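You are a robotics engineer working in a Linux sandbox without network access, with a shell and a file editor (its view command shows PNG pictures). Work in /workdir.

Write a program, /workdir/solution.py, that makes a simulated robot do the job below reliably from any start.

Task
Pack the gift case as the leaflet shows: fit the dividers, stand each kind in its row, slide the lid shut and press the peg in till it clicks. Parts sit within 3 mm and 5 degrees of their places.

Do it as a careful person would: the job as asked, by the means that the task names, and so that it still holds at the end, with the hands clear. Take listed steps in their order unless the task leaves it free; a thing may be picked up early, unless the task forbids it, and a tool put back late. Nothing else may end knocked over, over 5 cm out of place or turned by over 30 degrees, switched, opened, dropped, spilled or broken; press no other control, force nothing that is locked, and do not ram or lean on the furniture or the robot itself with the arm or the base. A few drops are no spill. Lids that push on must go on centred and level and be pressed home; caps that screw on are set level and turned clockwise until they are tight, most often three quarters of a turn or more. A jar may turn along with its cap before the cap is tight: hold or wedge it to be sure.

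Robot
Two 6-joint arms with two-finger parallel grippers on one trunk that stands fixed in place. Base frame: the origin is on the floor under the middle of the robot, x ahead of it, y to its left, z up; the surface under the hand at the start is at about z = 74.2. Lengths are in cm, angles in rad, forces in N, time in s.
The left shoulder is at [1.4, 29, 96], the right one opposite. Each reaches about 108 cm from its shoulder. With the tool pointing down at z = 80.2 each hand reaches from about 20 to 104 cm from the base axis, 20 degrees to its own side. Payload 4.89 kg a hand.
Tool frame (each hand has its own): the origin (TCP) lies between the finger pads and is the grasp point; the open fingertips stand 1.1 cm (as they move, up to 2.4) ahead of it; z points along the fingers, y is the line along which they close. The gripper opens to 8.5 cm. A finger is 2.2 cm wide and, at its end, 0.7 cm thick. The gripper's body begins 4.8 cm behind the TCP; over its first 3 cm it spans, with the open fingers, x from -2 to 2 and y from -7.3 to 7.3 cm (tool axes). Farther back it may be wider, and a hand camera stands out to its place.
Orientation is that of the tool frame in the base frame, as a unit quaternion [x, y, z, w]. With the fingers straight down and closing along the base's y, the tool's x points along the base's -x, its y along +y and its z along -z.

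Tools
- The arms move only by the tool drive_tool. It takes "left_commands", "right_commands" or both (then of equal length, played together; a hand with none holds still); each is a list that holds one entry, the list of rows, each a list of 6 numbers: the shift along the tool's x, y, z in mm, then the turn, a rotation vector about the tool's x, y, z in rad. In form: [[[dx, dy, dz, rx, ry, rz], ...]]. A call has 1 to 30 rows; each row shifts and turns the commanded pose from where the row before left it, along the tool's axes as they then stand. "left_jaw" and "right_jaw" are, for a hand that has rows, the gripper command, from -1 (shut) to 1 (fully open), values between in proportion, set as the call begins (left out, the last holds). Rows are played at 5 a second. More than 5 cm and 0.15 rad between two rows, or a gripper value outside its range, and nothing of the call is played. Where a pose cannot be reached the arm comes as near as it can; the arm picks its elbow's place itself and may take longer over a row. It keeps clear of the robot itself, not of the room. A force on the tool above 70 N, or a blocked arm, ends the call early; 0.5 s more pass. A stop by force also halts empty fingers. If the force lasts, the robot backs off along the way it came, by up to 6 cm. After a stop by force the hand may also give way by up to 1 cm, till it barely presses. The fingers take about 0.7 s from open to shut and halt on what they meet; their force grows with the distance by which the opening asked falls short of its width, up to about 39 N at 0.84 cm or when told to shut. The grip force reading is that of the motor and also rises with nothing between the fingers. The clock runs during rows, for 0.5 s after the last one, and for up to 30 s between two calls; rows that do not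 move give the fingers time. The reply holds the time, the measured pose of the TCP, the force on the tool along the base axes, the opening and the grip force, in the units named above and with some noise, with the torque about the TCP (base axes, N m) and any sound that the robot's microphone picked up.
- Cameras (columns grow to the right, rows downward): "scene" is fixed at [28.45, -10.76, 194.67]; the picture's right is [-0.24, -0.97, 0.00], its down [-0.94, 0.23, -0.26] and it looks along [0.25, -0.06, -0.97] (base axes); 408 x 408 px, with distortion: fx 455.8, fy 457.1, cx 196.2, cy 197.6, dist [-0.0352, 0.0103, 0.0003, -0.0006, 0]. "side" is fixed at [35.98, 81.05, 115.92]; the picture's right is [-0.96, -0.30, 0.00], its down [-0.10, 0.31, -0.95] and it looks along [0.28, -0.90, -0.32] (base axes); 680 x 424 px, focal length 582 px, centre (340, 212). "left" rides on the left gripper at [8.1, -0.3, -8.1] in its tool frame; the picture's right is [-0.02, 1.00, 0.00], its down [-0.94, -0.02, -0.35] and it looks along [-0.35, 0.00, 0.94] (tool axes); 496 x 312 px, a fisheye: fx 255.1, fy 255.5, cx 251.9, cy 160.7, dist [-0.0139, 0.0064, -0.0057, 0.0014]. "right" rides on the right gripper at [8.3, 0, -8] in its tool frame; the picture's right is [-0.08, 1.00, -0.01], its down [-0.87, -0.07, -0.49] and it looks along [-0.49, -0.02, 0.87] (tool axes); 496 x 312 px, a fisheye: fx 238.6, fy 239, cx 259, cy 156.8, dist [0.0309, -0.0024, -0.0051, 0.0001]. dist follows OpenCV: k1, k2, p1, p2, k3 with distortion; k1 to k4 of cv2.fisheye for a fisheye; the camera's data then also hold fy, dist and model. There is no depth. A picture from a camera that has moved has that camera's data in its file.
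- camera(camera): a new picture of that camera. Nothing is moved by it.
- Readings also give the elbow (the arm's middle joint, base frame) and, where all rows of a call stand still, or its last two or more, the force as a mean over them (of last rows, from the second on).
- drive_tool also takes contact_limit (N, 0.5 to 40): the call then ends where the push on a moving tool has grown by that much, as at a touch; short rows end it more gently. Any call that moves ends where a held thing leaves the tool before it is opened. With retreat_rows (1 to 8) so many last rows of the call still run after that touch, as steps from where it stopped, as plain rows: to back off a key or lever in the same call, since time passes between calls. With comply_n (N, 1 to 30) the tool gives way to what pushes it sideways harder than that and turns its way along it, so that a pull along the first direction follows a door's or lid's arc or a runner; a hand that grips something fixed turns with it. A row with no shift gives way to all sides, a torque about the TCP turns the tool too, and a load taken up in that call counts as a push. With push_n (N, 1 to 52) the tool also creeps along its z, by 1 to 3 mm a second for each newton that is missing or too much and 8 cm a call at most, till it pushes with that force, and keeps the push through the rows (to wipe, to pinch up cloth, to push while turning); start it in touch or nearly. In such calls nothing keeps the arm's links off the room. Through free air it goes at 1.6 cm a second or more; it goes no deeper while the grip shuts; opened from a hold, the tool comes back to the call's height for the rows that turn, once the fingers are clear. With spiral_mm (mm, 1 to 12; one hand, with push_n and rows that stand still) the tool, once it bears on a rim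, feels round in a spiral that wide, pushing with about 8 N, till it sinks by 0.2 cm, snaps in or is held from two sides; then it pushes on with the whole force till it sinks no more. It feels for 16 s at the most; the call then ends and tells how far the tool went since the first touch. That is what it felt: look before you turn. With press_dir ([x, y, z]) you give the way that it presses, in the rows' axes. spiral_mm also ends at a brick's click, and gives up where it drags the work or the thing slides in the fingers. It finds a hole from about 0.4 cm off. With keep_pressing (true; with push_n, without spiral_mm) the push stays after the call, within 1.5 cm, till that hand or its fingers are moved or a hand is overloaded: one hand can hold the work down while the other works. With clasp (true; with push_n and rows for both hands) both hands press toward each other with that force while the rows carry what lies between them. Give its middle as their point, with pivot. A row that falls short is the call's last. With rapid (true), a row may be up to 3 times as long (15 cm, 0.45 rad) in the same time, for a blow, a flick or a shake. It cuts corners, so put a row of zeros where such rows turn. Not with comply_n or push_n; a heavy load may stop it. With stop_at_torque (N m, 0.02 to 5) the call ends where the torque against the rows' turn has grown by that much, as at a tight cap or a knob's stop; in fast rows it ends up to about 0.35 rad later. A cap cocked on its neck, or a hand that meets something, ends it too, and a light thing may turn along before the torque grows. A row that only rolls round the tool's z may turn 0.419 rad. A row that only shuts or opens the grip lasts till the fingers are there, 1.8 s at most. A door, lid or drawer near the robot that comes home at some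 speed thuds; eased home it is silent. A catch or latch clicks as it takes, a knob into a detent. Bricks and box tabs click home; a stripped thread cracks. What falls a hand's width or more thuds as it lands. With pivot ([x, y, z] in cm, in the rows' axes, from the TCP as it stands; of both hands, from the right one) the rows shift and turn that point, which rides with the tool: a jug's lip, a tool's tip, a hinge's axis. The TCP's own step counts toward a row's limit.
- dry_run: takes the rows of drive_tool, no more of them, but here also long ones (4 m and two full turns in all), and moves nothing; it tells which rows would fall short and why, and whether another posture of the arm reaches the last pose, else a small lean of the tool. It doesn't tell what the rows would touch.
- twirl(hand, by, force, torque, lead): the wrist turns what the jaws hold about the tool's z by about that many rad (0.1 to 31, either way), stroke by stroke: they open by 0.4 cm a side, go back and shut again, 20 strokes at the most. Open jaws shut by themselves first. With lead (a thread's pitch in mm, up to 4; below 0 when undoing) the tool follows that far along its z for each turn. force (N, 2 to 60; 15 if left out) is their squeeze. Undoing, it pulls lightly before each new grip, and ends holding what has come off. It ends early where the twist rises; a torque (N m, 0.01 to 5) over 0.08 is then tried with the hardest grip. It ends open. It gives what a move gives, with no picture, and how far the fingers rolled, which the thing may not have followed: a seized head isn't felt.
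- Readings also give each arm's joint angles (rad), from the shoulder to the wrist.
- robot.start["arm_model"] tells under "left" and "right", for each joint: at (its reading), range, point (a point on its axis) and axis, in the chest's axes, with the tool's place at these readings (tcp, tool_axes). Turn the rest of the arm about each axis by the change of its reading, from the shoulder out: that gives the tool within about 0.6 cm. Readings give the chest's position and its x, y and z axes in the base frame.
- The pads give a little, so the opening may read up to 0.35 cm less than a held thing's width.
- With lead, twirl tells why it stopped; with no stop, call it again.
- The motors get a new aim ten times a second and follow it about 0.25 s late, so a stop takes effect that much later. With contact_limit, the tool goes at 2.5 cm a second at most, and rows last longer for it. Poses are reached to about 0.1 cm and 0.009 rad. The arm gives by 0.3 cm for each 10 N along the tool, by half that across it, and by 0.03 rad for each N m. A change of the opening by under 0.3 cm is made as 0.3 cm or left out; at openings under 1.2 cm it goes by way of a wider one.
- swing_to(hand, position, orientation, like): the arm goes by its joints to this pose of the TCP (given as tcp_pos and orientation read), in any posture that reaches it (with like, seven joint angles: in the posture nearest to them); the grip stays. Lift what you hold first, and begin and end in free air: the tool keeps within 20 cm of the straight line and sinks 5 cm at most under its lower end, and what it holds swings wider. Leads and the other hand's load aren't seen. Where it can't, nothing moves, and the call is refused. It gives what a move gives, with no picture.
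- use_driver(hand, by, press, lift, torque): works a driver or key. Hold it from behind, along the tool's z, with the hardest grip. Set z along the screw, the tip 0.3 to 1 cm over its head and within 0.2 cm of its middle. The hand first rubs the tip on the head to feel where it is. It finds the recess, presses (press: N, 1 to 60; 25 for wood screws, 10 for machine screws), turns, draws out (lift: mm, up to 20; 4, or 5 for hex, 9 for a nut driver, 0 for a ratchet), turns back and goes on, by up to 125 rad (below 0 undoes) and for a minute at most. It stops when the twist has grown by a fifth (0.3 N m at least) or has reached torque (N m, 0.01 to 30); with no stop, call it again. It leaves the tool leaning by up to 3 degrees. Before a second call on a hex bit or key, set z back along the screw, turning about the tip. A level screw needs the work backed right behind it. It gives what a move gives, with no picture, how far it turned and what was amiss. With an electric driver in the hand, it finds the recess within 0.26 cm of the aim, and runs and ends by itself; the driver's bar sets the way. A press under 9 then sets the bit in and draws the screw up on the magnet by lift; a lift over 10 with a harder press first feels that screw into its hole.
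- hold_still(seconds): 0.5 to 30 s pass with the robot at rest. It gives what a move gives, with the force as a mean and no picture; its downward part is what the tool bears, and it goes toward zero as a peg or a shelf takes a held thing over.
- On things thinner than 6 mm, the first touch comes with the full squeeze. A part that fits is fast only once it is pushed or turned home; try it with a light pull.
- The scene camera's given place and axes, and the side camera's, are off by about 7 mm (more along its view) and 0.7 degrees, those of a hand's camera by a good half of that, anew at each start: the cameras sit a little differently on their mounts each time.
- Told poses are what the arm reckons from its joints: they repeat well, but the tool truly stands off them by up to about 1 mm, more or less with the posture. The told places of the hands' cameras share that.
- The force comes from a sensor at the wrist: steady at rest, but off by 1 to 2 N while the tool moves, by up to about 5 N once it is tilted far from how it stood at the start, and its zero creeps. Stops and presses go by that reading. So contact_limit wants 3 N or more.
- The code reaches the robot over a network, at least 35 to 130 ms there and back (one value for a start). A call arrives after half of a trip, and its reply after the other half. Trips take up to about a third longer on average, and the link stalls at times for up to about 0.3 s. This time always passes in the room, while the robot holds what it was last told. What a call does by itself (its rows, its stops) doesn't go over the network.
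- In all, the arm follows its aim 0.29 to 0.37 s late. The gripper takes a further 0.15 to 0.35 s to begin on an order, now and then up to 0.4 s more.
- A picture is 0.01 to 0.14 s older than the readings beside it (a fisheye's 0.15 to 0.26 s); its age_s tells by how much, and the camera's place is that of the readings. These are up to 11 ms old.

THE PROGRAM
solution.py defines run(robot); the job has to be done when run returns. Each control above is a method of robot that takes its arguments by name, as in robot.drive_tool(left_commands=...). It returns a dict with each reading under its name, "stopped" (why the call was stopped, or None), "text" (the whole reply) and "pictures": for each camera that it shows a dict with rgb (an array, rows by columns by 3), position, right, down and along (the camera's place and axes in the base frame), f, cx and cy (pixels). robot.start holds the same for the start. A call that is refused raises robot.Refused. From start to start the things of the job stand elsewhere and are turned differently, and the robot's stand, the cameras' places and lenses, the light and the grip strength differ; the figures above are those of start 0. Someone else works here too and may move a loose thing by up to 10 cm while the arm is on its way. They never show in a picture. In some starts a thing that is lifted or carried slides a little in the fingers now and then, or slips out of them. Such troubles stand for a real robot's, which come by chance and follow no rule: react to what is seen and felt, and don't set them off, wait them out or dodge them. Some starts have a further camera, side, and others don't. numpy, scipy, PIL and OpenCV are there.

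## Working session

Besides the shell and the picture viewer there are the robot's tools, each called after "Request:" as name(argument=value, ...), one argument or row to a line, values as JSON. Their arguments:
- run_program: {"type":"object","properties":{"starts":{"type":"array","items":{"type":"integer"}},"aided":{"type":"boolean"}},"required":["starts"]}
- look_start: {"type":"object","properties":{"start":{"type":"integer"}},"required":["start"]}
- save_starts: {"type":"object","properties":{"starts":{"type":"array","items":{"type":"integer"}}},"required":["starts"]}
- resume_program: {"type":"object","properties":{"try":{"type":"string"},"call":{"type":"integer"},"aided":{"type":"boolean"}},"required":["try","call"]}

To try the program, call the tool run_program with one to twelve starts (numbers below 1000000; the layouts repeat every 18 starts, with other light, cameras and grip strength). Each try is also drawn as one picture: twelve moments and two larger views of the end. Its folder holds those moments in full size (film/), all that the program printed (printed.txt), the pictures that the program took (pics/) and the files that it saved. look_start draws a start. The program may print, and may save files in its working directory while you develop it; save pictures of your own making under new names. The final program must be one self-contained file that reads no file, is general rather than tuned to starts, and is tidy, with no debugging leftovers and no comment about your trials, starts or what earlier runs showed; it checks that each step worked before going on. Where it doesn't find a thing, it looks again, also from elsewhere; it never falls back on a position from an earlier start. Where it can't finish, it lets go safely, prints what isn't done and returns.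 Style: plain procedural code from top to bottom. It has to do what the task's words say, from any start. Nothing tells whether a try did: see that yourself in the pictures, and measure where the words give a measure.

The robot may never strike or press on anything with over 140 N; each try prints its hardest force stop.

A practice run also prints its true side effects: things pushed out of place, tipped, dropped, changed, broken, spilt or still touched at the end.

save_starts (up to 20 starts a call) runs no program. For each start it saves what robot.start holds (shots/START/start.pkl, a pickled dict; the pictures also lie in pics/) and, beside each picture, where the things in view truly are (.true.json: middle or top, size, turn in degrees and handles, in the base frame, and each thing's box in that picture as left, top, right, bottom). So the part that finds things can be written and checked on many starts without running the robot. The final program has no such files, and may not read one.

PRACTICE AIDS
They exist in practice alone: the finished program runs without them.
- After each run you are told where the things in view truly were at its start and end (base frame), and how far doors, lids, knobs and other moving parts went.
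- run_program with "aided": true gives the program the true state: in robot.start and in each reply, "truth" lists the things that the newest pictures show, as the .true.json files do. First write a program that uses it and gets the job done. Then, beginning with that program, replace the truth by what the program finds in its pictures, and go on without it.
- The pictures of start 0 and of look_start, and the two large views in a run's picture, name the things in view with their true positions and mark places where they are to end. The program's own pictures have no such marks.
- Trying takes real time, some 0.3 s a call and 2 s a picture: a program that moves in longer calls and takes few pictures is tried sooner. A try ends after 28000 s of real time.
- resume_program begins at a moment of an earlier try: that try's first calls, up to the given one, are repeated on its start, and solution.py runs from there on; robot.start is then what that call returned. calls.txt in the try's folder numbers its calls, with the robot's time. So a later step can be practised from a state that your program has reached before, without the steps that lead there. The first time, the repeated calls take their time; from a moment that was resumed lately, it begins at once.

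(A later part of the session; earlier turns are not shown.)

```bash
cd /workdir; cat dev/src/40_plan.py
```

```text
# ---------------------------------------------------------------- planning

ORDER = ("long divider", "short divider", "bottle", "jar", "tin", "lid", "peg")
APPROACH = 3.3
LID_TRAVEL = 23.6


def crowding(points, margins, things, least=0.1):
    """A cost for each set of points that grows as they near the things, the table or the wall, and is infinite on touch."""
    points = points.astype(np.float32)
    gaps = [(points[..., 2] - margins).min(1) - now.table + 0.1, now.wall[2] - (points[..., :2] @ now.wall[:2] + margins).max(1)]
    for thing in things:
        corners = points_of(thing.pose, thing.shape.points)
        low, high = corners.min(0) - 2.5, corners.max(0) + 2.5
        which, index = np.nonzero(points[..., 2] < high[2] + margins)
        near, spare = points[which, index], margins[index]
        close = ((near[:, :2] > low[:2] - spare[:, None]) & (near[:, :2] < high[:2] + spare[:, None])).all(1)
        if close.any():
            for solid, gap in zip(thing.shape.solids, distances(thing, near[close])):
                gaps.append(np.full(len(points), 9.0))
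                np.minimum.at(gaps[-1], which[close], gap - spare[close] - solid.margin)
    return np.where(np.min(gaps, 0) > least, (2.5 * ramp(np.array(gaps), 1.2, 0) ** 3).sum(0), np.inf)


def hand_crowding(hand, poses, width, things, load=(), **limit):
    """The crowding of gripper, wrist and forearm, and of any points that ride with the tool."""
    form, arm = gripper_shape(round(float(width), 1)), posture(hand, poses)
    carried = np.vstack([form.points, np.reshape(load, (-1, 3))])
    joints = np.stack([arm.wrist, arm.knuckle, arm.forearm_end, (2 * arm.forearm_end + arm.elbow) / 3], 1)
    return crowding(np.concatenate([points_of(poses, carried / now.scale), joints], 1),
                    np.r_[form.margins, np.zeros(len(load)), np.full(4, 7.0)], things, **limit)


def pinches(face, width, depth, pitches, offsets=(0,), awkward=0.0):
    """Grips that reach a depth past a face (z out of it, y across the jaws): tool pose, width and awkwardness."""
    grips = []
    for pitch, offset in grid(sorted({*pitches, *np.negative(pitches)}), offsets):
        pad = face @ shift(z=1.1 * (np.cos(pitch) + 0.7 * np.sin(abs(pitch))) - depth * now.scale) @ turn(y=pitch)
        grips.append((pad @ FINGERS_DOWN @ shift(offset, 0, 1.1 - tip_ahead(width * now.scale)), width * now.scale,
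                      awkward + abs(pitch) + pitch ** 2 + 1.5 * offset ** 2))
    return grips


def corner_grip(height, width, pitch, yaw):
    """Only a corner of the pads can reach a peg that lies on the table, if the hand is to stand it up."""
    beyond, width = 0.9 * now.scale - 0.2, width * now.scale
    corner = shift(-beyond, 0, height * now.scale - beyond / np.tan(2 * pitch)) @ turn(y=pitch)
    return corner @ shift(1.1 * np.sign(np.cos(pitch))) @ turn(z=yaw) @ FINGERS_DOWN @ shift(z=-tip_ahead(width)), width, 0.0


def usual_grips(kind):
    grips = []
    if kind in ROWS:
        radius, top = TURNED[kind][-1][2:]
        for depth, awkward in {"bottle": [(1.5, 0)], "jar": [(1.25, 0)], "tin": [(1.9, 0), (1.5, 0.2), (1.2, 0.6)]}[kind]:
            grips += pinches(spot(z=top), 2 * radius, depth, (0, 0.14), (-0.65, -0.35, 0, 0.35, 0.65), awkward)
            grips += pinches(spot(z=top), 2 * radius, depth, (0.3, 0.55, 0.8), awkward=awkward)
    elif kind in DIVIDER_END:
        grips += pinches(spot(-1.0, 0, DIVIDER_TOP), 0.3, 2.4, (0, 0.2, 0.4))
    elif kind == "lid":
        for yaw in (0, np.pi):
            grips += pinches(spot(z=HANDLE_TOP) @ turn(z=yaw), 2.0, 1.8, (0, 0.25, 0.5, 0.75))
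            if 2 * HANDLE_X * now.scale < FULL_OPENING - 0.4:
                grips += pinches(spot(z=HANDLE_TOP) @ turn(z=yaw + np.pi / 2), 2 * HANDLE_X, 1.7, (0.3, 0.55, 0.8), awkward=2.0)
    elif kind == "case":
        for yaw in (0, np.pi):
            grips += pinches(spot((CLOSED_END - INNER_X) / 2, 0, RIM) @ turn(z=yaw + np.pi / 2), 1.17, 3.2, (0, 0.3, 0.6))
            for y in (-1, 1):
                grips += pinches(spot(0, y * (INNER_Y + OUTER_Y) / 2, RIM) @ turn(z=yaw), 1.17, 3.2, (0, 0.3, 0.6))
    elif kind == "rack":
        for x, y, yaw in grid([-COMB_X, COMB_X], [-3.45, 0, 3.45], [-np.pi / 2, np.pi / 2]):
            grips += pinches(spot(x, y, COMB_TOP) @ turn(z=yaw), 1.6, 0.95, (0, 0.25, 0.5))
    else:
        grips += [corner_grip(2.85, 1.8, pitch, yaw) for pitch, yaw in [(0.55, np.pi), (0.7, np.pi), (0.87, 0), (1.02, 0)]]
        # These grips only serve to move the peg to a better place.
        for yaw in (0, np.pi):
            side = turn(y=np.pi / 2) @ turn(z=yaw)
            grips += pinches(spot(0.9, 0, 2.7) @ side, 1.8, 1.6, (0, 0.4))
            grips += pinches(spot(0.9, 0, 0.55) @ side, 0.8, 1.6, (0,), awkward=2.0)
            grips += pinches(spot(0.9, 0, 1.817) @ side @ turn(z=np.pi / 2), 3.633, 1.6, (0,), awkward=1.0)
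    return grips


def rescue_grips(kind):
    """Further grips for things that have fallen."""
    grips = []
    for yaw in (0, np.pi):
        if kind in ROWS:
            radius, _, _, shoulder = TURNED[kind][0]
            grips += pinches(turn(y=np.pi) @ turn(z=yaw), 2 * radius, 2.0, (0, 0.4, 0.8), awkward=1.0)
            for z in (1.6, 3.6, shoulder - 1.0):
                grips += pinches(spot(radius, 0, z) @ turn(y=np.pi / 2) @ turn(z=yaw), 2 * radius, 3.5, (0, 0.4, 0.7), awkward=0.5)
        elif kind in DIVIDER_END:
            side = np.cos(yaw)
            grips += pinches(spot(side * DIVIDER_END[kind], 0, DIVIDER_TOP / 2) @ turn(y=side * np.pi / 2), 0.3, 3.0, (0, 0.4, 0.8), awkward=2.0)
            for x in (-7.5, -5.3, 1.0, 5.3, 7.5):
                grips += pinches(spot(x, 0, DIVIDER_TOP * (side > 0)) @ turn(y=yaw), 0.3, 2.4, (0, 0.45), awkward=0.25 * abs(x))
                face = spot(x, -0.15 * side, DIVIDER_TOP / 2) @ turn(x=side * np.pi / 2)
                grips += pinches(face, DIVIDER_TOP, 1.2, (0, 0.5), awkward=2.0 + 0.2 * abs(abs(x) - 5.3))
                grips += pinches(face, DIVIDER_TOP, 0.25, (0,), awkward=3.0 + 0.2 * abs(abs(x) - 5.3))
        elif kind == "peg":
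            grips.append(corner_grip(0.35, 0.8, 0.75 * np.pi, yaw))
    return grips


def holds_for(thing):
    """Ways to hold a thing: the tool's poses on it (grips by spins), and each grip's width and awkwardness."""
    grips, widths, awkward = map(np.array, zip(*usual_grips(thing.kind), *(rescue_grips(thing.kind) if thing.astray else [])))
    return spins_of(thing.kind) @ grips[:, None], widths, awkward


def spins_of(kind):
    """The turns about a thing's own axis that leave it as it was."""
    count = 72 if kind in TURNED else 2 if kind in DIVIDER_END else 1
    return np.array([turn(z=angle) for angle in np.arange(count) * 2 * np.pi / count])


def efforts(hand, thing, pose, holds, widths, slack=0.4, ignored=()):
    """What it costs to take a thing from a pose, or put it there, with each hold, the jaws open by slack."""
    way, things = way_out(thing, pose), [other for other in others(thing) if other not in ignored]
    tools = way[:, None, None] @ holds
    arm = posture(hand, tools)
    spare, roll = arm.spare.min(0), abs(arm.roll).max(0)
    turning = abs(arm.yaw[0] - posture(hand, now.aim[hand]).yaw)
    cost = 1.5 / (1 + abs(spare)) + 0.05 * roll ** 2 + 0.12 * turning + 2 * ramp(roll, 2.6, 3.0)
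    cant = abs(tools[0, ..., 2, 1])
    cost += 2 * cant
    cost[(spare < 0.4) | (cant > (0.85 if thing.astray else 0.05)) | (tools[0, ..., 2, 2] > -0.45)] = np.inf
    for stage in tools[way[:, 2, 3] < way[0, 2, 3] + 1]:
        for width in np.unique(widths):
            chosen = np.isfinite(cost) & (widths == width)[:, None]
            wide = min(width + slack, FULL_OPENING)
            if chosen.any():
                cost[chosen] += hand_crowding(hand, stage[chosen] @ shift(z=tip_ahead(width) - tip_ahead(wide)), wide, things)
    return cost


def in_case(pose):
    x, y, z = apply(inverse(now.case.pose), pose[:3, 3]) / now.scale
    return CLOSED_END < x < OPEN_END and abs(y) < OUTER_Y and z < GROOVE + PLATE


def way_out(thing, pose):
    """The poses that a thing passes as it leaves this one, or, read backward, as it gets there."""
    if thing.kind in ("case", "rack"):
        motion = np.r_[(thing.pose - pose)[:2, 3], wrap(heading(thing.pose) - heading(pose))]
        count = 2 + int(length(motion * [0.5, 0.5, 8]))
        return nudged(pose, shift(*pose[:3, 3]), ON_TABLE, np.linspace(0 * motion, motion, count))
    if not in_case(pose) or thing.kind == "peg":
        return np.array([pose, shift(z=APPROACH) @ pose])
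    if thing.kind == "lid":
        return np.array([pose, pose @ spot(LID_TRAVEL / 2), pose @ spot(LID_TRAVEL), pose @ spot(LID_TRAVEL, 0, 3)])
    return np.array([pose, shift(z=now.table + RIM * now.scale + 2 - heights_of(thing, pose).min()) @ pose])


def hands_at(thing, pose):
    """The hands that can take a thing from this pose, or put it there."""
    holds, widths, _ = holds_for(thing)
    return [hand for hand in HANDS if np.isfinite(efforts(hand, thing, pose, holds, widths)).any()]


def best_plan(thing, goal, start=None, hands=HANDS):
    """The easiest way for one hand to take a thing to a goal in one grip, or None. Without a goal, just to pick it up."""
    start = thing.pose if start is None else start
    holds, widths, awkward = holds_for(thing)
    slacks, plans = (2.4, 1.4, 0.7, 0.4), []
    for hand in hands:
        places = np.zeros(holds.shape[:2]) if goal is None else efforts(hand, thing, goal, holds, widths, ignored=riders(thing))
        if np.isfinite(places).any():
            picks = np.array([efforts(hand, thing, start, holds, widths, slack) + 0.8 / slack for slack in slacks])
            costs = awkward + picks.min((0, 2)) + places.min(1)
            grip = np.argmin(costs)
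            slack, spin = np.unravel_index(np.argmin(picks[:, grip]), picks[:, grip].shape)
            plans.append(SimpleNamespace(cost=costs[grip], hand=hand, width=widths[grip], hold=holds[grip, spin],
                                         wide=min(widths[grip] + slacks[slack], FULL_OPENING),
                                         spin=holds[grip, np.argmin(places[grip])] @ inverse(holds[grip, spin])))
    return min((plan for plan in plans if np.isfinite(plan.cost)), key=lambda plan: plan.cost, default=None)


def riders(thing):
    """The things that go along when this one is moved."""
    if thing.kind == "rack":
        return [other for other in now.things if other.kind in DIVIDER_END and not (other.packed or other.astray)]
    return [other for other in now.things if other.packed and thing is now.case]


def note_moved(thing, pose):
    for other in riders(thing):
        other.pose = pose @ inverse(thing.pose) @ other.pose
    thing.pose = pose


def resting_pose(kind, lying=False):
    """How a kind of thing rests on a surface through the origin."""
    if kind == "peg" or lying and kind in ROWS:
        return spot(z=max(TURNED[kind])[0]) @ turn(y=np.pi / 2 + PEG_TAPER * (kind == "peg")) @ spot(*-SHAPES[kind].middle)
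    return spot(z=0.15) @ turn(x=np.pi / 2) if lying and kind in DIVIDER_END else np.eye(4)


def floor_room(thing, poses, things):
    """How much room a thing has to the given things and to the table's edge in each of many poses."""
    cells = grid(np.arange(0, 140, 0.5), np.arange(-100, 100, 0.5), [now.table + 0.5]).reshape(280, 400, 3)
    room = np.float32(np.minimum(room_at(cells, things), inside_table(cells)))
    low, high = thing.shape.points.min(0), thing.shape.points.max(0)
    broad = thing.kind in ("case", "rack", "lid")
    footprint = grid(*np.linspace(low[:2], high[:2], 12).T, [0]) if broad else thing.shape.points[::3]
    return sample(room, 2 * points_of(poses, footprint)[..., 1::-1] + [200, 0]).min(-1)


def free_places(thing, keep_clear=(), lying=False):
    """Poses on the bare table with room for a thing, the handiest for both arms first."""
    yaws = [0] if thing.kind in ROWS and not lying else np.arange(0, 6.2, np.pi / 6)
    poses = nudged(shift(z=now.table) @ resting_pose(thing.kind, lying), np.eye(4), ON_TABLE,
                   grid(np.arange(35, 100, 2.5), np.arange(-70, 70, 2.5), yaws))
    room = floor_room(thing, poses, others(thing) + list(keep_clear))
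    reach = np.max([length(poses[:, :2, 3] - now.shoulder[hand][:2]) for hand in HANDS], 0)
    cost = np.maximum(reach, 80) + 0.15 * length(poses[:, :3, 3] - thing.pose[:3, 3]) - 3 * np.minimum(room, 5)
    return poses[room > 1.5][np.argsort(cost[room > 1.5])][:125 * len(yaws)]


def drag_places(thing):
    """Poses to which the case or the rack can be dragged, those that take the least work first."""
    steps = np.arange(-20, 21, 2.5)
    motions = grid(steps, steps, np.linspace(-1.8, 1.8, 19) if thing is now.case else [0])
    ways = np.array([nudged(thing.pose, shift(*thing.pose[:3, 3]), ON_TABLE, part * motions) for part in np.linspace(0, 1, 7)])
    fixed = [other for other in others(thing) if other.kind not in TURNED and other not in riders(thing)]
    room = floor_room(thing, ways, fixed)
    free = (room[1:] > np.minimum(room[0], 1.2)).all(0)
    work = length(motions * [1, 1, 12])
    for other in now.things:
        if other.kind in TURNED and not other.packed:
            work[free] += 8 * (floor_room(thing, ways[1:, free], [other]).min(0) < 1)
    return ways[-1, free][np.argsort(work[free])]


def seats(kind):
    """The places of a kind of thing in the case."""
    if kind == "long divider":
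        return [spot(0, y, FLOOR) for y in (-CELL_Y / 2, CELL_Y / 2)]
    if kind == "short divider":
        return [spot(x, 0, FLOOR) @ turn(z=np.pi / 2) for x in (-CELL_X / 2, CELL_X / 2)]
    if kind in ROWS:
        return [spot(x, ROWS[kind], FLOOR) for x in (-CELL_X, CELL_X, 0)]
    return [spot(HOLE_X - LID_HOLE_X, 0, GROOVE) if kind == "lid" else spot(HOLE_X, 0, PEG_SET)]


def miss_of(thing, seat):
    """How far, on average, the points of a thing are from where they would be on a seat; heights count less."""
    points = thing.shape.points * ([0, 0, 1] if thing.kind in TURNED else 1)
    misses = points_of(thing.pose, points) - points_of(now.case.pose @ seat @ spins_of(thing.kind), points)
    return length(misses * [1, 1, 0.3]).mean(1).min()


def sits_off(thing, grace=0.0):
    return min(miss_of(thing, seat) for seat in seats(thing.kind)) > thing.leeway + grace


def nearest_hand(point):
    return min(HANDS, key=lambda hand: length(point - now.shoulder[hand]))


def hands_near(point):
    return [hand for hand in HANDS if hand == nearest_hand(point) or length(point - now.shoulder[hand]) < 90]


def workable(pose, strict=False):
    """Whether all that is still to be packed can get to its seat with the case at this pose; if strict, the lid in one grip."""
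    case, things, tall = now.case, now.things, all_of("leaflet", "clutter")
    # Dividers and lid are hard to pass from one hand to the other.
    sources = {"lid": loose("lid"), **dict.fromkeys(DIVIDER_END, all_of("rack"))}
    parts = [new_thing(kind, pose @ seat) for kind in ORDER for seat in seats(kind)]
    now.case, lid = new_thing("case", pose), parts[-2]
    now.things = [now.case, *tall]
    possible = (room_at(points_of(way_out(lid, lid.pose), lid.shape.points), tall).min() > 1
                and all(best_plan(source, lid.pose) for source in sources["lid"] * strict))
    for index in sorted(range(sum(thing.packed and not thing.astray for thing in things), len(parts)), key=lambda k: (parts[k].kind in ROWS, -k)):
        part, now.things = parts[index], [now.case, *tall, *parts[:index]]
        possible = possible and any(all(hand in hands_near(middle_of(source)) for source in sources.get(part.kind, []))
                                    for hand in hands_at(part, part.pose))
    now.case, now.things = case, things
    return possible


# ---------------------------------------------------------------- getting about

def travel(hand, goal, width=None):
    """Up, across over everything and down to the goal; the last part feels its way."""
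    held = now.held if now.held and now.held.hand == hand else None
    load = points_of(held.pose, held.thing.shape.points) if held else np.zeros((0, 3))
    things = others(held.thing if held else None)
    wide = max(opening(hand), width or 0)
    carried = np.vstack([gripper_shape(round(min(opening(hand), wide if width is None else width), 1)).points, load])
    tops = [heights_of(thing, thing.pose).max() for thing in things if thing.astray]
    safe = max([now.table + RIM * now.scale, *tops]) + (3.5 if held else 2.2)

    def raised(pose, more=0.0, nearer=0.0, off_wall=0.0):
        inward = nearer * unit((now.shoulder[hand] - pose[:3, 3])[:2]) - off_wall * now.wall[:2]
        return within_reach(hand, shift(*inward, max(0, safe + more - apply(pose, carried)[:, 2].min())) @ pose)

    start, routes = now.aim[hand], []
    for detour in [(0, 0, 0), (2, 0, 0), (2, 6, 0), (4, 14, 0), (9, 22, 0), (2, 0, 12), (4, 6, 25)]:
        route = [raised(start), raised(start, *detour), raised(goal, *detour), raised(goal)]
        poses = np.array([pose for a, b in zip(route, route[1:]) for pose in between(hand, a, b, 4.5)])
        cost = np.minimum(hand_crowding(hand, poses, min(wide, FULL_OPENING), things, load), 20)
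        routes.append((cost.sum() + 100 * (~reaches(hand, poses, 0.15)).sum() + 0.1 * sum(detour), route))
    route = min(routes, key=lambda route: route[0])[1]
    stopped = move(hand, route[0]) or move(hand, *route[1:], width=width) or move(hand, goal, step=1.0, contact_limit=7)
    if stopped or length((tool(hand) - goal)[:3, 3]) > 2:
        raise Trouble("the %s hand was held up on its way" % hand)


def park(*hands):
    for hand in hands:
        place = shift(*PARKING[hand], now.table + 40) @ FINGERS_DOWN
        if length((now.aim[hand] - place)[:3, 3]) > 3:
            travel(hand, place)


def look_at(hand, point, distance, yaw=None, lean=0.0, aside=0.0, back=2.0):
    """A picture of a point from an empty hand that stands a distance off it, or None if it can't stand there.

    The yaw counts from the direction in which the arm reaches out; left out, it stays about as it is.
    """
    out = point - now.shoulder[hand]
    bearing = np.arctan2(out[1], out[0])
    if yaw is None:
        yaw = np.clip(wrap(heading(now.aim[hand] @ FINGERS_DOWN) - bearing), -2.2, 2.2)
    pose = shift(*point) @ turn(z=bearing) @ turn(y=-lean) @ turn(z=yaw) @ FINGERS_DOWN
    pose = within_reach(hand, pose @ shift(back, aside, -distance), point)
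    if not reaches(hand, pose) or np.isinf(hand_crowding(hand, pose[None], FULL_OPENING, now.things, least=1.0)):
        return None
    park(OTHER[hand])
    travel(hand, pose, FULL_OPENING)
    return take(hand)


def free_hands(point):
    """The hands that hold nothing, the one that is nearer to a point first."""
    return sorted((hand for hand in HANDS if not (now.held and now.held.hand == hand)),
                  key=lambda hand: length(now.aim[hand][:3, 3] - point))
```

```bash
cd /workdir; cat dev/src/50_find.py dev/src/55_locate.py dev/src/57_fallen.py
```

```text
# ---------------------------------------------------------------- finding things

# How many there are of each kind, and the score from which a sighting counts.
WANTED = {"lid": (1, 2.6), "leaflet": (1, 2.0), "rack": (1, 0.8), "block": (1, 2.0),
          "bottle": (3, 1.95), "jar": (3, 2.0), "tin": (3, 2.0), "peg": (1, 2.45)}


def all_of(*kinds):
    return [thing for thing in now.things if thing.kind in kinds]


def loose(kind):
    return [thing for thing in all_of(kind) if thing.astray or not thing.packed]


def sightings(view, kind):
    """Candidates for a kind of thing on the free parts of the table."""
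    size = SHAPES[kind].size
    step = 1.3 if size > 8 else 0.5
    places = grid(np.arange(15, 135, step), np.arange(-110, 90, step), [now.table])
    places = places[(inside_table(places) > -4) & (room_at(places, now.things) > 0.2)]
    rest = resting_pose(kind)
    yaws = {"leaflet": np.arange(-1.3, 1.3, 0.12), "rack": np.arange(0, 3.1, np.pi / 18)}.get(kind, np.arange(0, 6.2, np.pi / 18))
    yaws = yaws if kind not in TURNED else yaws[::2] if tilt_of(rest) else [0]
    return search(view, kind, places, [turn(z=yaw) @ rest for yaw in yaws], 1.2 * step + 0.2, 12)


def note_table(cells):
    """The table's outline: its front edge is where the bare top sets in most sharply. A wall runs along its right end."""
    marks, steps = np.arange(0, 90, 0.5), []
    for angle in np.arange(-0.9, 0.9, 0.005):
        counts = np.searchsorted(np.sort(cells @ [np.cos(angle), np.sin(angle)]), marks)
        rise = counts[8:] - 2 * counts[4:-4] + counts[:-8]
        steps.append((rise.max(), np.cos(angle), np.sin(angle), marks[4 + rise.argmax()]))
    _, x, y, front = max(steps)
    cells = cells[cells @ [x, y] > front]
    now.table_edges = ConvexHull(cells).equations
    now.wall = np.array([y, -x, np.percentile(cells @ [y, -x], 99.9)])


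def map_table(view):
    """Finds the table's outline. Returns a plan of cells and which of them show something other than bare table."""
    cells = grid(np.arange(5, 165, 0.5), np.arange(-130, 110, 0.5), [now.table]).reshape(320, 480, 3)
    pixels, eye = project(view, cells), camera_pose(view)[:3, 3]
    seen, rays = in_picture(view, pixels), unit(cells - eye)
    for hand in HANDS:
        arm = posture(hand, tool(hand))
        for point in outline([tool(hand)[:3, 3], arm.wrist, arm.knuckle, arm.forearm_end, arm.elbow], False, 6)[:, :3]:
            seen &= (rays @ (point - eye)) ** 2 < length(point - eye) ** 2 - 10 ** 2
    bare = cv2.medianBlur(np.uint8(sample(view.tints["table"], pixels) > 0.6), 5)
    _, labels, stats, _ = cv2.connectedComponentsWithStats(cv2.morphologyEx(bare * seen, cv2.MORPH_OPEN, np.ones((5, 5))))
    top = (labels > 0) & (stats[labels, cv2.CC_STAT_AREA] > 400) & np.isin(labels, labels[length(cells - now.case.pose[:3, 3]) < 28])
    note_table(cells[top][:, :2])
    return cells, seen & (bare == 0) & (sample(view.tints["shade"], pixels) < 0.5) & (inside_table(cells) > 1)


def note_clutter(view, cells, covered):
    """Whatever else stands on the table is an obstacle; the wider it is, the taller it is taken to be."""
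    odd = np.uint8(covered & (sample(unexplained(view), project(view, cells)) > 0))
    count, labels = cv2.connectedComponents(cv2.morphologyEx(odd, cv2.MORPH_OPEN, np.ones((3, 3))))
    for label in range(1, count):
        blob = cells[labels == label]
        width = 0.5 * np.sqrt(len(blob))
        if room_at(blob, now.things).max() > 2.5 and 2 < width < 18:
            middle, size, angle = cv2.minAreaRect(np.float32(blob[:, :2]))
            corners = cv2.boxPoints(((0, 0), np.add(size, 0.5) / now.scale, angle))
            form = shape([loft(*[np.c_[corners, np.full(4, z)] for z in (0, max(3, 2 * width - 5.5))], 0.02 * width ** 2)])
            now.things.append(new_thing("clutter", shift(*middle, now.table), form))


def admit(candidates):
    """Takes in the good sightings of things that are still missing."""
    for thing in sorted(candidates, key=lambda thing: -thing.score):
        count, needed = WANTED[thing.kind]
        if thing.score > needed and len(all_of(thing.kind)) < count and room_at(middle_of(thing), now.things) > 0.8:
            now.things.append(thing)
            if thing.kind == "rack":
                now.things += [new_thing("long divider", thing.pose @ spot(0, y, RACK_FLOOR)) for y in RACK_SLOTS]


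def missing():
    return [kind for kind in WANTED if len(all_of(kind)) < WANTED[kind][0]]


def survey():
    """Takes stock of the table with the scene camera, both arms out of the way."""
    park(*HANDS)
    view = take("scene")
    now.things = [thing for thing in now.things if thing.packed or thing.astray
                  or thing.kind in ("case", "rack", *DIVIDER_END) or now.held and now.held.thing is thing]
    cells, covered = map_table(view)
    for kinds in (["lid"], ["leaflet"], ["rack"], [*ROWS, "block"], ["peg"]):
        admit([thing for kind in kinds if kind in missing() for thing in sightings(view, kind)
               if sum(ghost.kind == kind and length(middle_of(ghost) - middle_of(thing)) < 1.5 for ghost in now.ruled_out) < 2])
    note_clutter(view, cells, covered)


def find_case():
    """The case as the scene camera shows it, not yet sure of its size or of which end is open."""
    park(*HANDS)
    view, places = take("scene"), grid(np.arange(35, 125, 1.5), np.arange(-90, 70, 1.5), [now.table])
    attitudes, found = [turn(z=yaw) for yaw in np.arange(0, 3.1, np.pi / 18)], []
    for now.scale in (0.94, 1.0, 1.06):
        found += [(thing, now.scale) for thing in search(view, "case", places, attitudes, 2.1, 8)]
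    if not found:
        raise Trouble("the case is not to be seen")
    now.case, now.scale = max(found, key=lambda pair: pair[0].score)
    now.things = [now.case]


def traced(view, pose, doubt=2.4):
    """A stand-in for the case that is fitted freely to one picture."""
    stand_in = new_thing("case", pose)
    match(view, stand_in, doubt, axes=STANDING)
    stand_in.score = match(view, stand_in, 2.4, axes=STANDING) + fit([view], stand_in, axes=range(6), spans=(4, 2.5, 1.5))
    return stand_in


def upright(pose):
    return shift(*pose[:3, 3]) @ turn(z=heading(pose))


def calibrate():
    """Looks at the case from many sides: that gives its pose and size, and how each camera sits on its mount."""
    case = now.case
    top = points_of(case.pose, [0, 0, RIM])[0]
    stands = [(19, 0, 0, 0), (17, 0, 0, -12), (17, 0, 0, 12), (13, 1.4, -0.2, 0), (16, 0, 0.6, 0), (9, 0, 0, 0), (13, -1.4, -0.2, 0)]
    views = [view for hand in HANDS for stand in stands if (view := look_at(hand, top, *stand))]
    if len(views) < 4:
        raise Trouble("the case is out of reach")
    ways_round = [[traced(view, case.pose @ turn(z=quarter * np.pi / 2), 4.5) for view in views[::len(views) // 3 + 1]]
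                  for quarter in range(4)]
    likeliest = max(ways_round, key=lambda stand_ins: sum(stand_in.score for stand_in in stand_ins))
    case.pose = upright(max(likeliest, key=lambda stand_in: stand_in.score).pose)
    solve([edge_hits(view, traced(view, case.pose), 1.5) for view in views], case, case.pose, STANDING, 4, HANDS, True)
    case.score = fit(views, case, axes=STANDING, spans=(4, 2.5, 1.5), cameras=HANDS, sizing=True)
    if case.score < 0.55:
        raise Trouble("the pictures of the case don't agree")
    # Each arm reckons its place a little differently: that bias is taken out of its readings.
    for hand in HANDS:
        own, stand_in = [view for view in views if view.camera == hand], new_thing("case", case.pose)
        if len(own) > 3:
            fit(own, stand_in, axes=STANDING, cameras=[hand])
            now.bias[hand] = now.bias[hand] + (stand_in.pose - case.pose)[:3, 3]
            now.aim[hand] = tool(hand)
    now.table = case.pose[2, 3]
    park(*HANDS)
    view, stand_in = take("scene"), new_thing("case", case.pose)
    match(view, stand_in, 3.5)
    solve([edge_hits(view, stand_in, 2)], case, case.pose, (), 1, ["scene"])
    now.things = [case]


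def guises(thing):
    """What a thing may turn out to be at a closer look: kind, shape, pose and the score that proves it."""
    kind, form, pose = thing.kind, thing.shape, thing.pose
    if form is FALLEN.get(kind):
        return [(kind, form, pose, 0.9)]
    if kind in DIVIDER_END:
        return [(kind, form, pose, 0.65 if thing.packed else 1.2)]
    if thing.packed:
        return [(kind, form, pose, 1.0)]
    if kind in ROWS:
        return [(kind, SHAPES[kind], pose, 1.7 if kind == "bottle" else 1.9) for kind in ROWS]
    about = shift(*middle_of(thing))
    return [(kind, form, about @ turn(z=yaw) @ inverse(about) @ pose, 1.7) for yaw in (0, np.pi)]


def find_ends(view, divider):
    """Follows a divider's top edge to both ends: they tell its kind and its middle. Returns how clear the edge is."""
    along = np.arange(-280, 281) * 0.05
    points = points_of(divider.pose, grid(along, [-0.4, 0, 0.4], [DIVIDER_TOP]))
    colours = sample(cv2.GaussianBlur(view.rgb, (0, 0), 0.7), project(view, points)).reshape(-1, 3, 3)
    ridge = length(np.diff(colours - 0.7 * colours.mean(-1, keepdims=True), axis=1)).mean(1)
    evidence = np.minimum(ridge / np.median(ridge[abs(abs(along) - 8) < 1] + 1e-6), 0.75) - 0.375
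    evidence *= visible(view, points[1::3], others(divider))
    total, divider.kind, middle = max((evidence[abs(along - middle) < end].sum(), kind, middle)
                                      for kind, end in DIVIDER_END.items() for middle in along[abs(along) < 3])
    divider.shape, divider.pose = SHAPES[divider.kind], divider.pose @ spot(middle)
    return total / (0.375 * (abs(along) < DIVIDER_END[divider.kind]).sum())


def locate(view, thing, doubt=1.2):
    """Measures a thing in a hand's picture. Returns whether it is about where it was thought to be."""
    trials = [(0, thing.kind, thing.shape, thing.pose)]
    for thing.kind, thing.shape, thing.pose, needed in guises(thing):
        freedom = (thing.pose, (1, 5)) if thing.kind in DIVIDER_END and tilt_of(thing.pose) < 0.2 else ()
        score = match(view, thing, doubt, *freedom) + fit([view], thing, *freedom)
        if score > needed:
            trials.append((score, thing.kind, thing.shape, thing.pose))
    thing.score, thing.kind, thing.shape, thing.pose = max(trials, key=lambda trial: trial[0])
    return thing.score > 0


def locate_case(view, doubt):
    """Measures the case in a hand's picture. Returns whether it was found there."""
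    stand_in = new_thing("case", now.case.pose)
    match(view, stand_in, doubt)
    now.case.score = fit([view], stand_in)
    if now.case.score > 0.5:
        note_moved(now.case, stand_in.pose)
    return now.case.score > 0.5


def look_into_case():
    """Measures the case from above; if it has gone, the scene camera finds it first. Returns the hand's picture."""
    for attempt in range(3):
        top = points_of(now.case.pose, [0, 0, RIM])[0]
        view = next((view for hand in free_hands(top) if (view := look_at(hand, top, 15 + 2 * attempt, (None, 0, 0.8)[attempt]))), None)
        if view and (locate_case(view, 0.3) or locate_case(view, 2.4)):
            return view
        park(*HANDS)
        things, now.things = now.things, []
        places = now.case.pose[:3, 3] + grid(np.arange(-15, 15), np.arange(-15, 15), [0])
        attitudes = [turn(z=heading(now.case.pose) + yaw) for yaw in np.linspace(-0.7, 0.7, 11)]
        found = search(take("scene"), "case", places, attitudes, 1.5, 6)
        now.things = things
        if found:
            note_moved(now.case, found[0].pose)
    raise Trouble("the case can't be measured")


def look_into_rack(rack):
    """Finds the dividers that stand in the rack, with the hand's camera across them so that it sees their ends."""
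    top = points_of(rack.pose, [0, 0, RACK_FLOOR + DIVIDER_TOP])[0]
    hand = nearest_hand(top)
    out = top - now.shoulder[hand]
    view = look_at(hand, top, 11, wrap(2 * (heading(rack.pose) - np.arctan2(out[1], out[0])) + np.pi) / 2, back=-1)
    now.things = [thing for thing in now.things if thing not in riders(rack)]
    found = [new_thing("short divider", rack.pose @ spot(0, y, RACK_FLOOR)) for y in np.linspace(-8.6, 8.6, 11) if view]
    for divider in found:
        divider.score = locate(view, divider) and divider.score + find_ends(view, divider)
    for divider in sorted(found, key=lambda divider: -divider.score):
        if divider.score > 1.9 and len(all_of(divider.kind)) < 2 and room_at(middle_of(divider), all_of(*DIVIDER_END)) > 2:
            now.things.append(divider)
    if riders(rack) and len(all_of(*DIVIDER_END)) == 4:
        offsets = np.array([inverse(rack.pose) @ divider.pose for divider in riders(rack)])
        x, y = offsets[:, :2, 3].T / now.scale
        aside = y - RACK_SLOTS[abs(y[:, None] - RACK_SLOTS).argmin(1)]
        rack.pose = rack.pose @ spot(x.mean(), aside.mean()) @ turn(z=np.mean([heading(offset) for offset in offsets]))


def find_dividers():
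    """Looks into the rack; if dividers are missing there, it may have been moved, and the scene camera looks for it."""
    for rack in all_of("rack"):
        look_into_rack(rack)
        if len(all_of(*DIVIDER_END)) < 4:
            things, now.things = now.things, [thing for thing in others(rack) if thing not in riders(rack)]
            survey()
            for moved in all_of("rack"):
                look_into_rack(moved)
            if len(all_of(*DIVIDER_END)) <= sum(thing.kind in DIVIDER_END for thing in things):
                now.things = things


# ---------------------------------------------------------------- things that have fallen

def height_map(point):
    """How high the known things reach round a point; gives a function of places."""
    cells = grid(np.arange(-30, 30, 0.4), np.arange(-30, 30, 0.4), np.arange(0, 14, 0.25)).reshape(150, 150, -1, 3)
    near = [thing for thing in now.things if length((middle_of(thing) - point)[:2]) < 25 + thing.shape.size and thing.kind != "clutter"]
    heights = np.float32([(row[..., 2] - 0.15).clip(0) * (room_at(row + [*point[:2], now.table], near) < 0.25) for row in cells]).max(-1)
    return lambda places: now.table + sample(heights, ((places - point)[..., 1::-1] / 0.4).round() + 75)


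def facing(view, poses):
    """The poses of round things, each spun so that its x points toward the camera."""
    x, y, _ = np.einsum("nij,ni->jn", poses[:, :3, :3], view.told[:3, 3] - poses[:, :3, 3])
    return poses @ nudged(np.eye(4), np.eye(4), (5,), np.arctan2(y, x)[:, None])


def likely_poses(views, kind, point):
    """Throws a kind of thing down at random round a point and breeds the throws that agree best with the pictures."""
    form, heights, chance, count = FALLEN[kind], height_map(point), now.chance, 60000
    low, high = form.points.min(0), form.points.max(0)
    skin = grid(*[np.linspace(a, b, 2 + int((b - a) / max(0.7, (high - low)[1] / 12))) for a, b in zip(low, high)])
    skin = skin[abs(room_at(now.scale * skin, [new_thing(kind, np.eye(4))])) < 0.2] * [0.9, 0.9, 1]
    edges = np.vstack([form.edges] + [outline([(0.1 * r0, side * r0, z0), (0.1 * r1, side * r1, z1)], False, form.size / 30, False)
                                      for r0, z0, r1, z1 in TURNED.get(kind, []) for side in (-1, 1)])
    tips = chance.uniform(-np.pi, np.pi, (count, 3)) * ([1, 0.15, 0.15] if kind == "lid" else [1, 0.3, 1])
    tips[:, 1:] = np.where(chance.random((count, 2)) < 0.5, np.pi / 2 * (tips[:, 1:] / [9, np.pi / 2]).round(), tips[:, 1:])
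    throws = np.c_[point + chance.normal(0, 5.5, (count, 3)), tips]
    for spread in (1.6, 1.3, 1.0, 0.7, 0.5, 0.3, 0.2):
        poses = np.tile(np.eye(4), (len(throws), 1, 1))
        poses[:, :3, 3], poses[:, :3, :3] = throws[:, :3], Rotation.from_euler("ZYX", throws[:, 3:]).as_matrix()
        poses = poses @ spot(*-form.middle)
        if spread > 0.6:
            skins = (points_of(part, skin) for part in np.array_split(poses, 20))
            rise = np.concatenate([(heights(points) - points[..., 2]).max(1) for points in skins])
            poses[:, 2, 3] += rise
            throws[:, 2] += rise
        scores = 0
        for view in views:
            parts = np.array_split(facing(view, poses) if kind in TURNED else poses, 20)
            probes, blur = chance.choice(edges, 40, replace=False), blur_for(0.6 * spread * pixels_per_cm(view, point))
            scores += np.concatenate([edge_score(view, part, probes, blur) + tint_score(view, part, form.patches) for part in parts])
        best = np.argsort(-scores)[:5000]
        # Only one is kept of those that lie alike, so that the first good throw doesn't crowd out the rest.
        niches = np.c_[throws[best, :3] / 2.5, 2 * abs(poses[best, :3, 0 if kind in DIVIDER_END else 2]), 1.5 * poses[best, 2, 2]]
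        best = best[np.sort(np.unique(niches.round(), axis=0, return_index=True)[1])][:int(250 * spread)]
        throws = np.repeat(throws[best], 15000 // len(best), 0)
        throws += chance.normal(0, spread, throws.shape) * chance.random((len(throws), 1)) / [1, 1, 1, form.size, form.size, 3]
    return poses[best]


def can_rest(thing):
    """Whether a thing is borne by something, and neither sunk into the table nor into a known thing."""
    points, middle = points_of(thing.pose, thing.shape.points), middle_of(thing)
    core, over_table = middle + 0.7 * (points - middle), points[:, 2].min() - now.table
    taken = (room_at(core, all_of("case", "lid", *TURNED)) < -0.15) | (room_at(core, all_of(*DIVIDER_END)) < 0.15)
    return taken.mean() < 0.3 and over_table > -0.8 and min(over_table, room_at(points, now.things).min()) < 1.5


def appraised(views, thing, axes, bonus=0.0):
    """Fits a thing to the pictures and scores it; a pose that is mostly hidden counts little."""
    form, share = thing.shape, fit(views, thing, axes=axes, spans=(4, 2.5, 1.5))
    shown = [(view, edges_in(view, thing), patches_in(view, thing) if form is FALLEN[thing.kind] else []) for view in views]
    looks = np.mean([edge_score(view, thing.pose, edges, 0.8) + tint_score(view, thing.pose, patches) for view, edges, patches in shown])
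    in_sight = np.mean([len(edges) for _, edges, _ in shown]) / len(form.edges)
    thing.score = (bonus + share + looks) * ramp(in_sight, 0, 0.27) * can_rest(thing)
    return thing


def ground_under(pose):
    return now.table + FLOOR * now.scale * in_case(pose)


def squared_up(thing):
    """The pose in which a thing would rest squarely on the ground, if it is near such a pose."""
    up = max([*thing.pose[:3, :3].T, *-thing.pose[:3, :3].T], key=lambda axis: axis[2])
    pivot = shift(*middle_of(thing) + up * np.ptp(heights_of(thing, thing.pose)) / 2.5)
    pose = pivot @ turn(*swing(up, [0, 0, 1])) @ inverse(pivot) @ thing.pose
    gap = heights_of(thing, pose).min() - ground_under(pose)
    return [shift(z=-gap) @ pose] if up[2] > 0.95 and abs(gap) < 0.8 else []


def examine(views, kind, point):
    """The likeliest sighting, in any attitude, of a kind of thing round a point."""
    form = FALLEN[kind]
    flips = [np.eye(4), spot(*form.middle) @ (turn(z=np.pi) if kind == "lid" else turn(x=np.pi)) @ spot(*-form.middle)]
    trials = [appraised(views, new_thing(kind, pose @ flip, form), range(6))
              for pose in likely_poses(views, kind, point)[:6] for flip in flips]
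    trials += [appraised(views, new_thing(kind, pose, form), ON_TABLE, 0.08)
               for trial in sorted(trials, key=lambda trial: -trial.score)[:4] for pose in squared_up(trial)]
    form, axes, bonus = (SEATED[kind], (), 0.3) if kind in DIVIDER_END else (form, ON_TABLE, 0.08)
    trials += [appraised(views, new_thing(kind, now.case.pose @ seat, form), axes, bonus) for seat in seats(kind)]
    return max(trials, key=lambda trial: trial.score)


def views_around(point, distance):
    """Pictures of a point from all round."""
    views = []
    for hand in sorted(free_hands(point), key=lambda hand: length(point - now.shoulder[hand])):
        for farther in (distance, distance + 7):
            if len(views) < 3:
                views += [view for yaw in (-2.4, -1.2, 0, 1.2, 2.4) if (view := look_at(hand, point, farther, yaw, back=0.45 * farther - 4))]
    return views


def likely_places(near):
    """Where a lost thing may lie: where it was last, where the scene camera shows something unknown, then all over."""
    park(*HANDS)
    view, before = take("scene"), all_of("clutter")
    now.things = [thing for thing in now.things if thing not in before]
    note_clutter(view, *map_table(view))
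    unknown = sorted((thing.pose[:3, 3] for thing in all_of("clutter")), key=lambda point: length(point - near))
    sweep = grid(range(35, 105, 15), range(-75, 76, 15), [now.table])
    points = [near, *(point for point in unknown if room_at(point, before) > 1), now.case.pose[:3, 3], *unknown,
              *sorted(sweep[inside_table(sweep) > -2], key=lambda point: length(point - near))]
    return [np.r_[point[:2], now.table + 4] for point in points]


def hunt(kind, near):
    """Looks for a lost thing with the hands' cameras; a sighting counts once a closer look bears it out."""
    for point in likely_places(near):
        distance = 20
        for needed in (1.0, 1.15):
            views = views_around(point, distance)
            if len(views) < 2 or (thing := examine(views, kind, point)).score < needed:
                break
            point, distance = middle_of(thing), 8 + thing.shape.size
        else:
            thing.pose = shift(z=max(0, ground_under(thing.pose) - heights_of(thing, thing.pose).min())) @ thing.pose
            thing.packed, thing.astray = in_case(thing.pose), sits_off(thing)
            if kind in ROWS and tilt_of(thing.pose) < 0.001:
                thing.shape = SHAPES[kind]
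            now.things = [other for other in now.things if other.kind != "clutter" or room_at(other.pose[:3, 3], [thing]) > 4] + [thing]
            now.lost = None
            return survey()
    raise DeadEnd("no %s is to be found" % kind)
```

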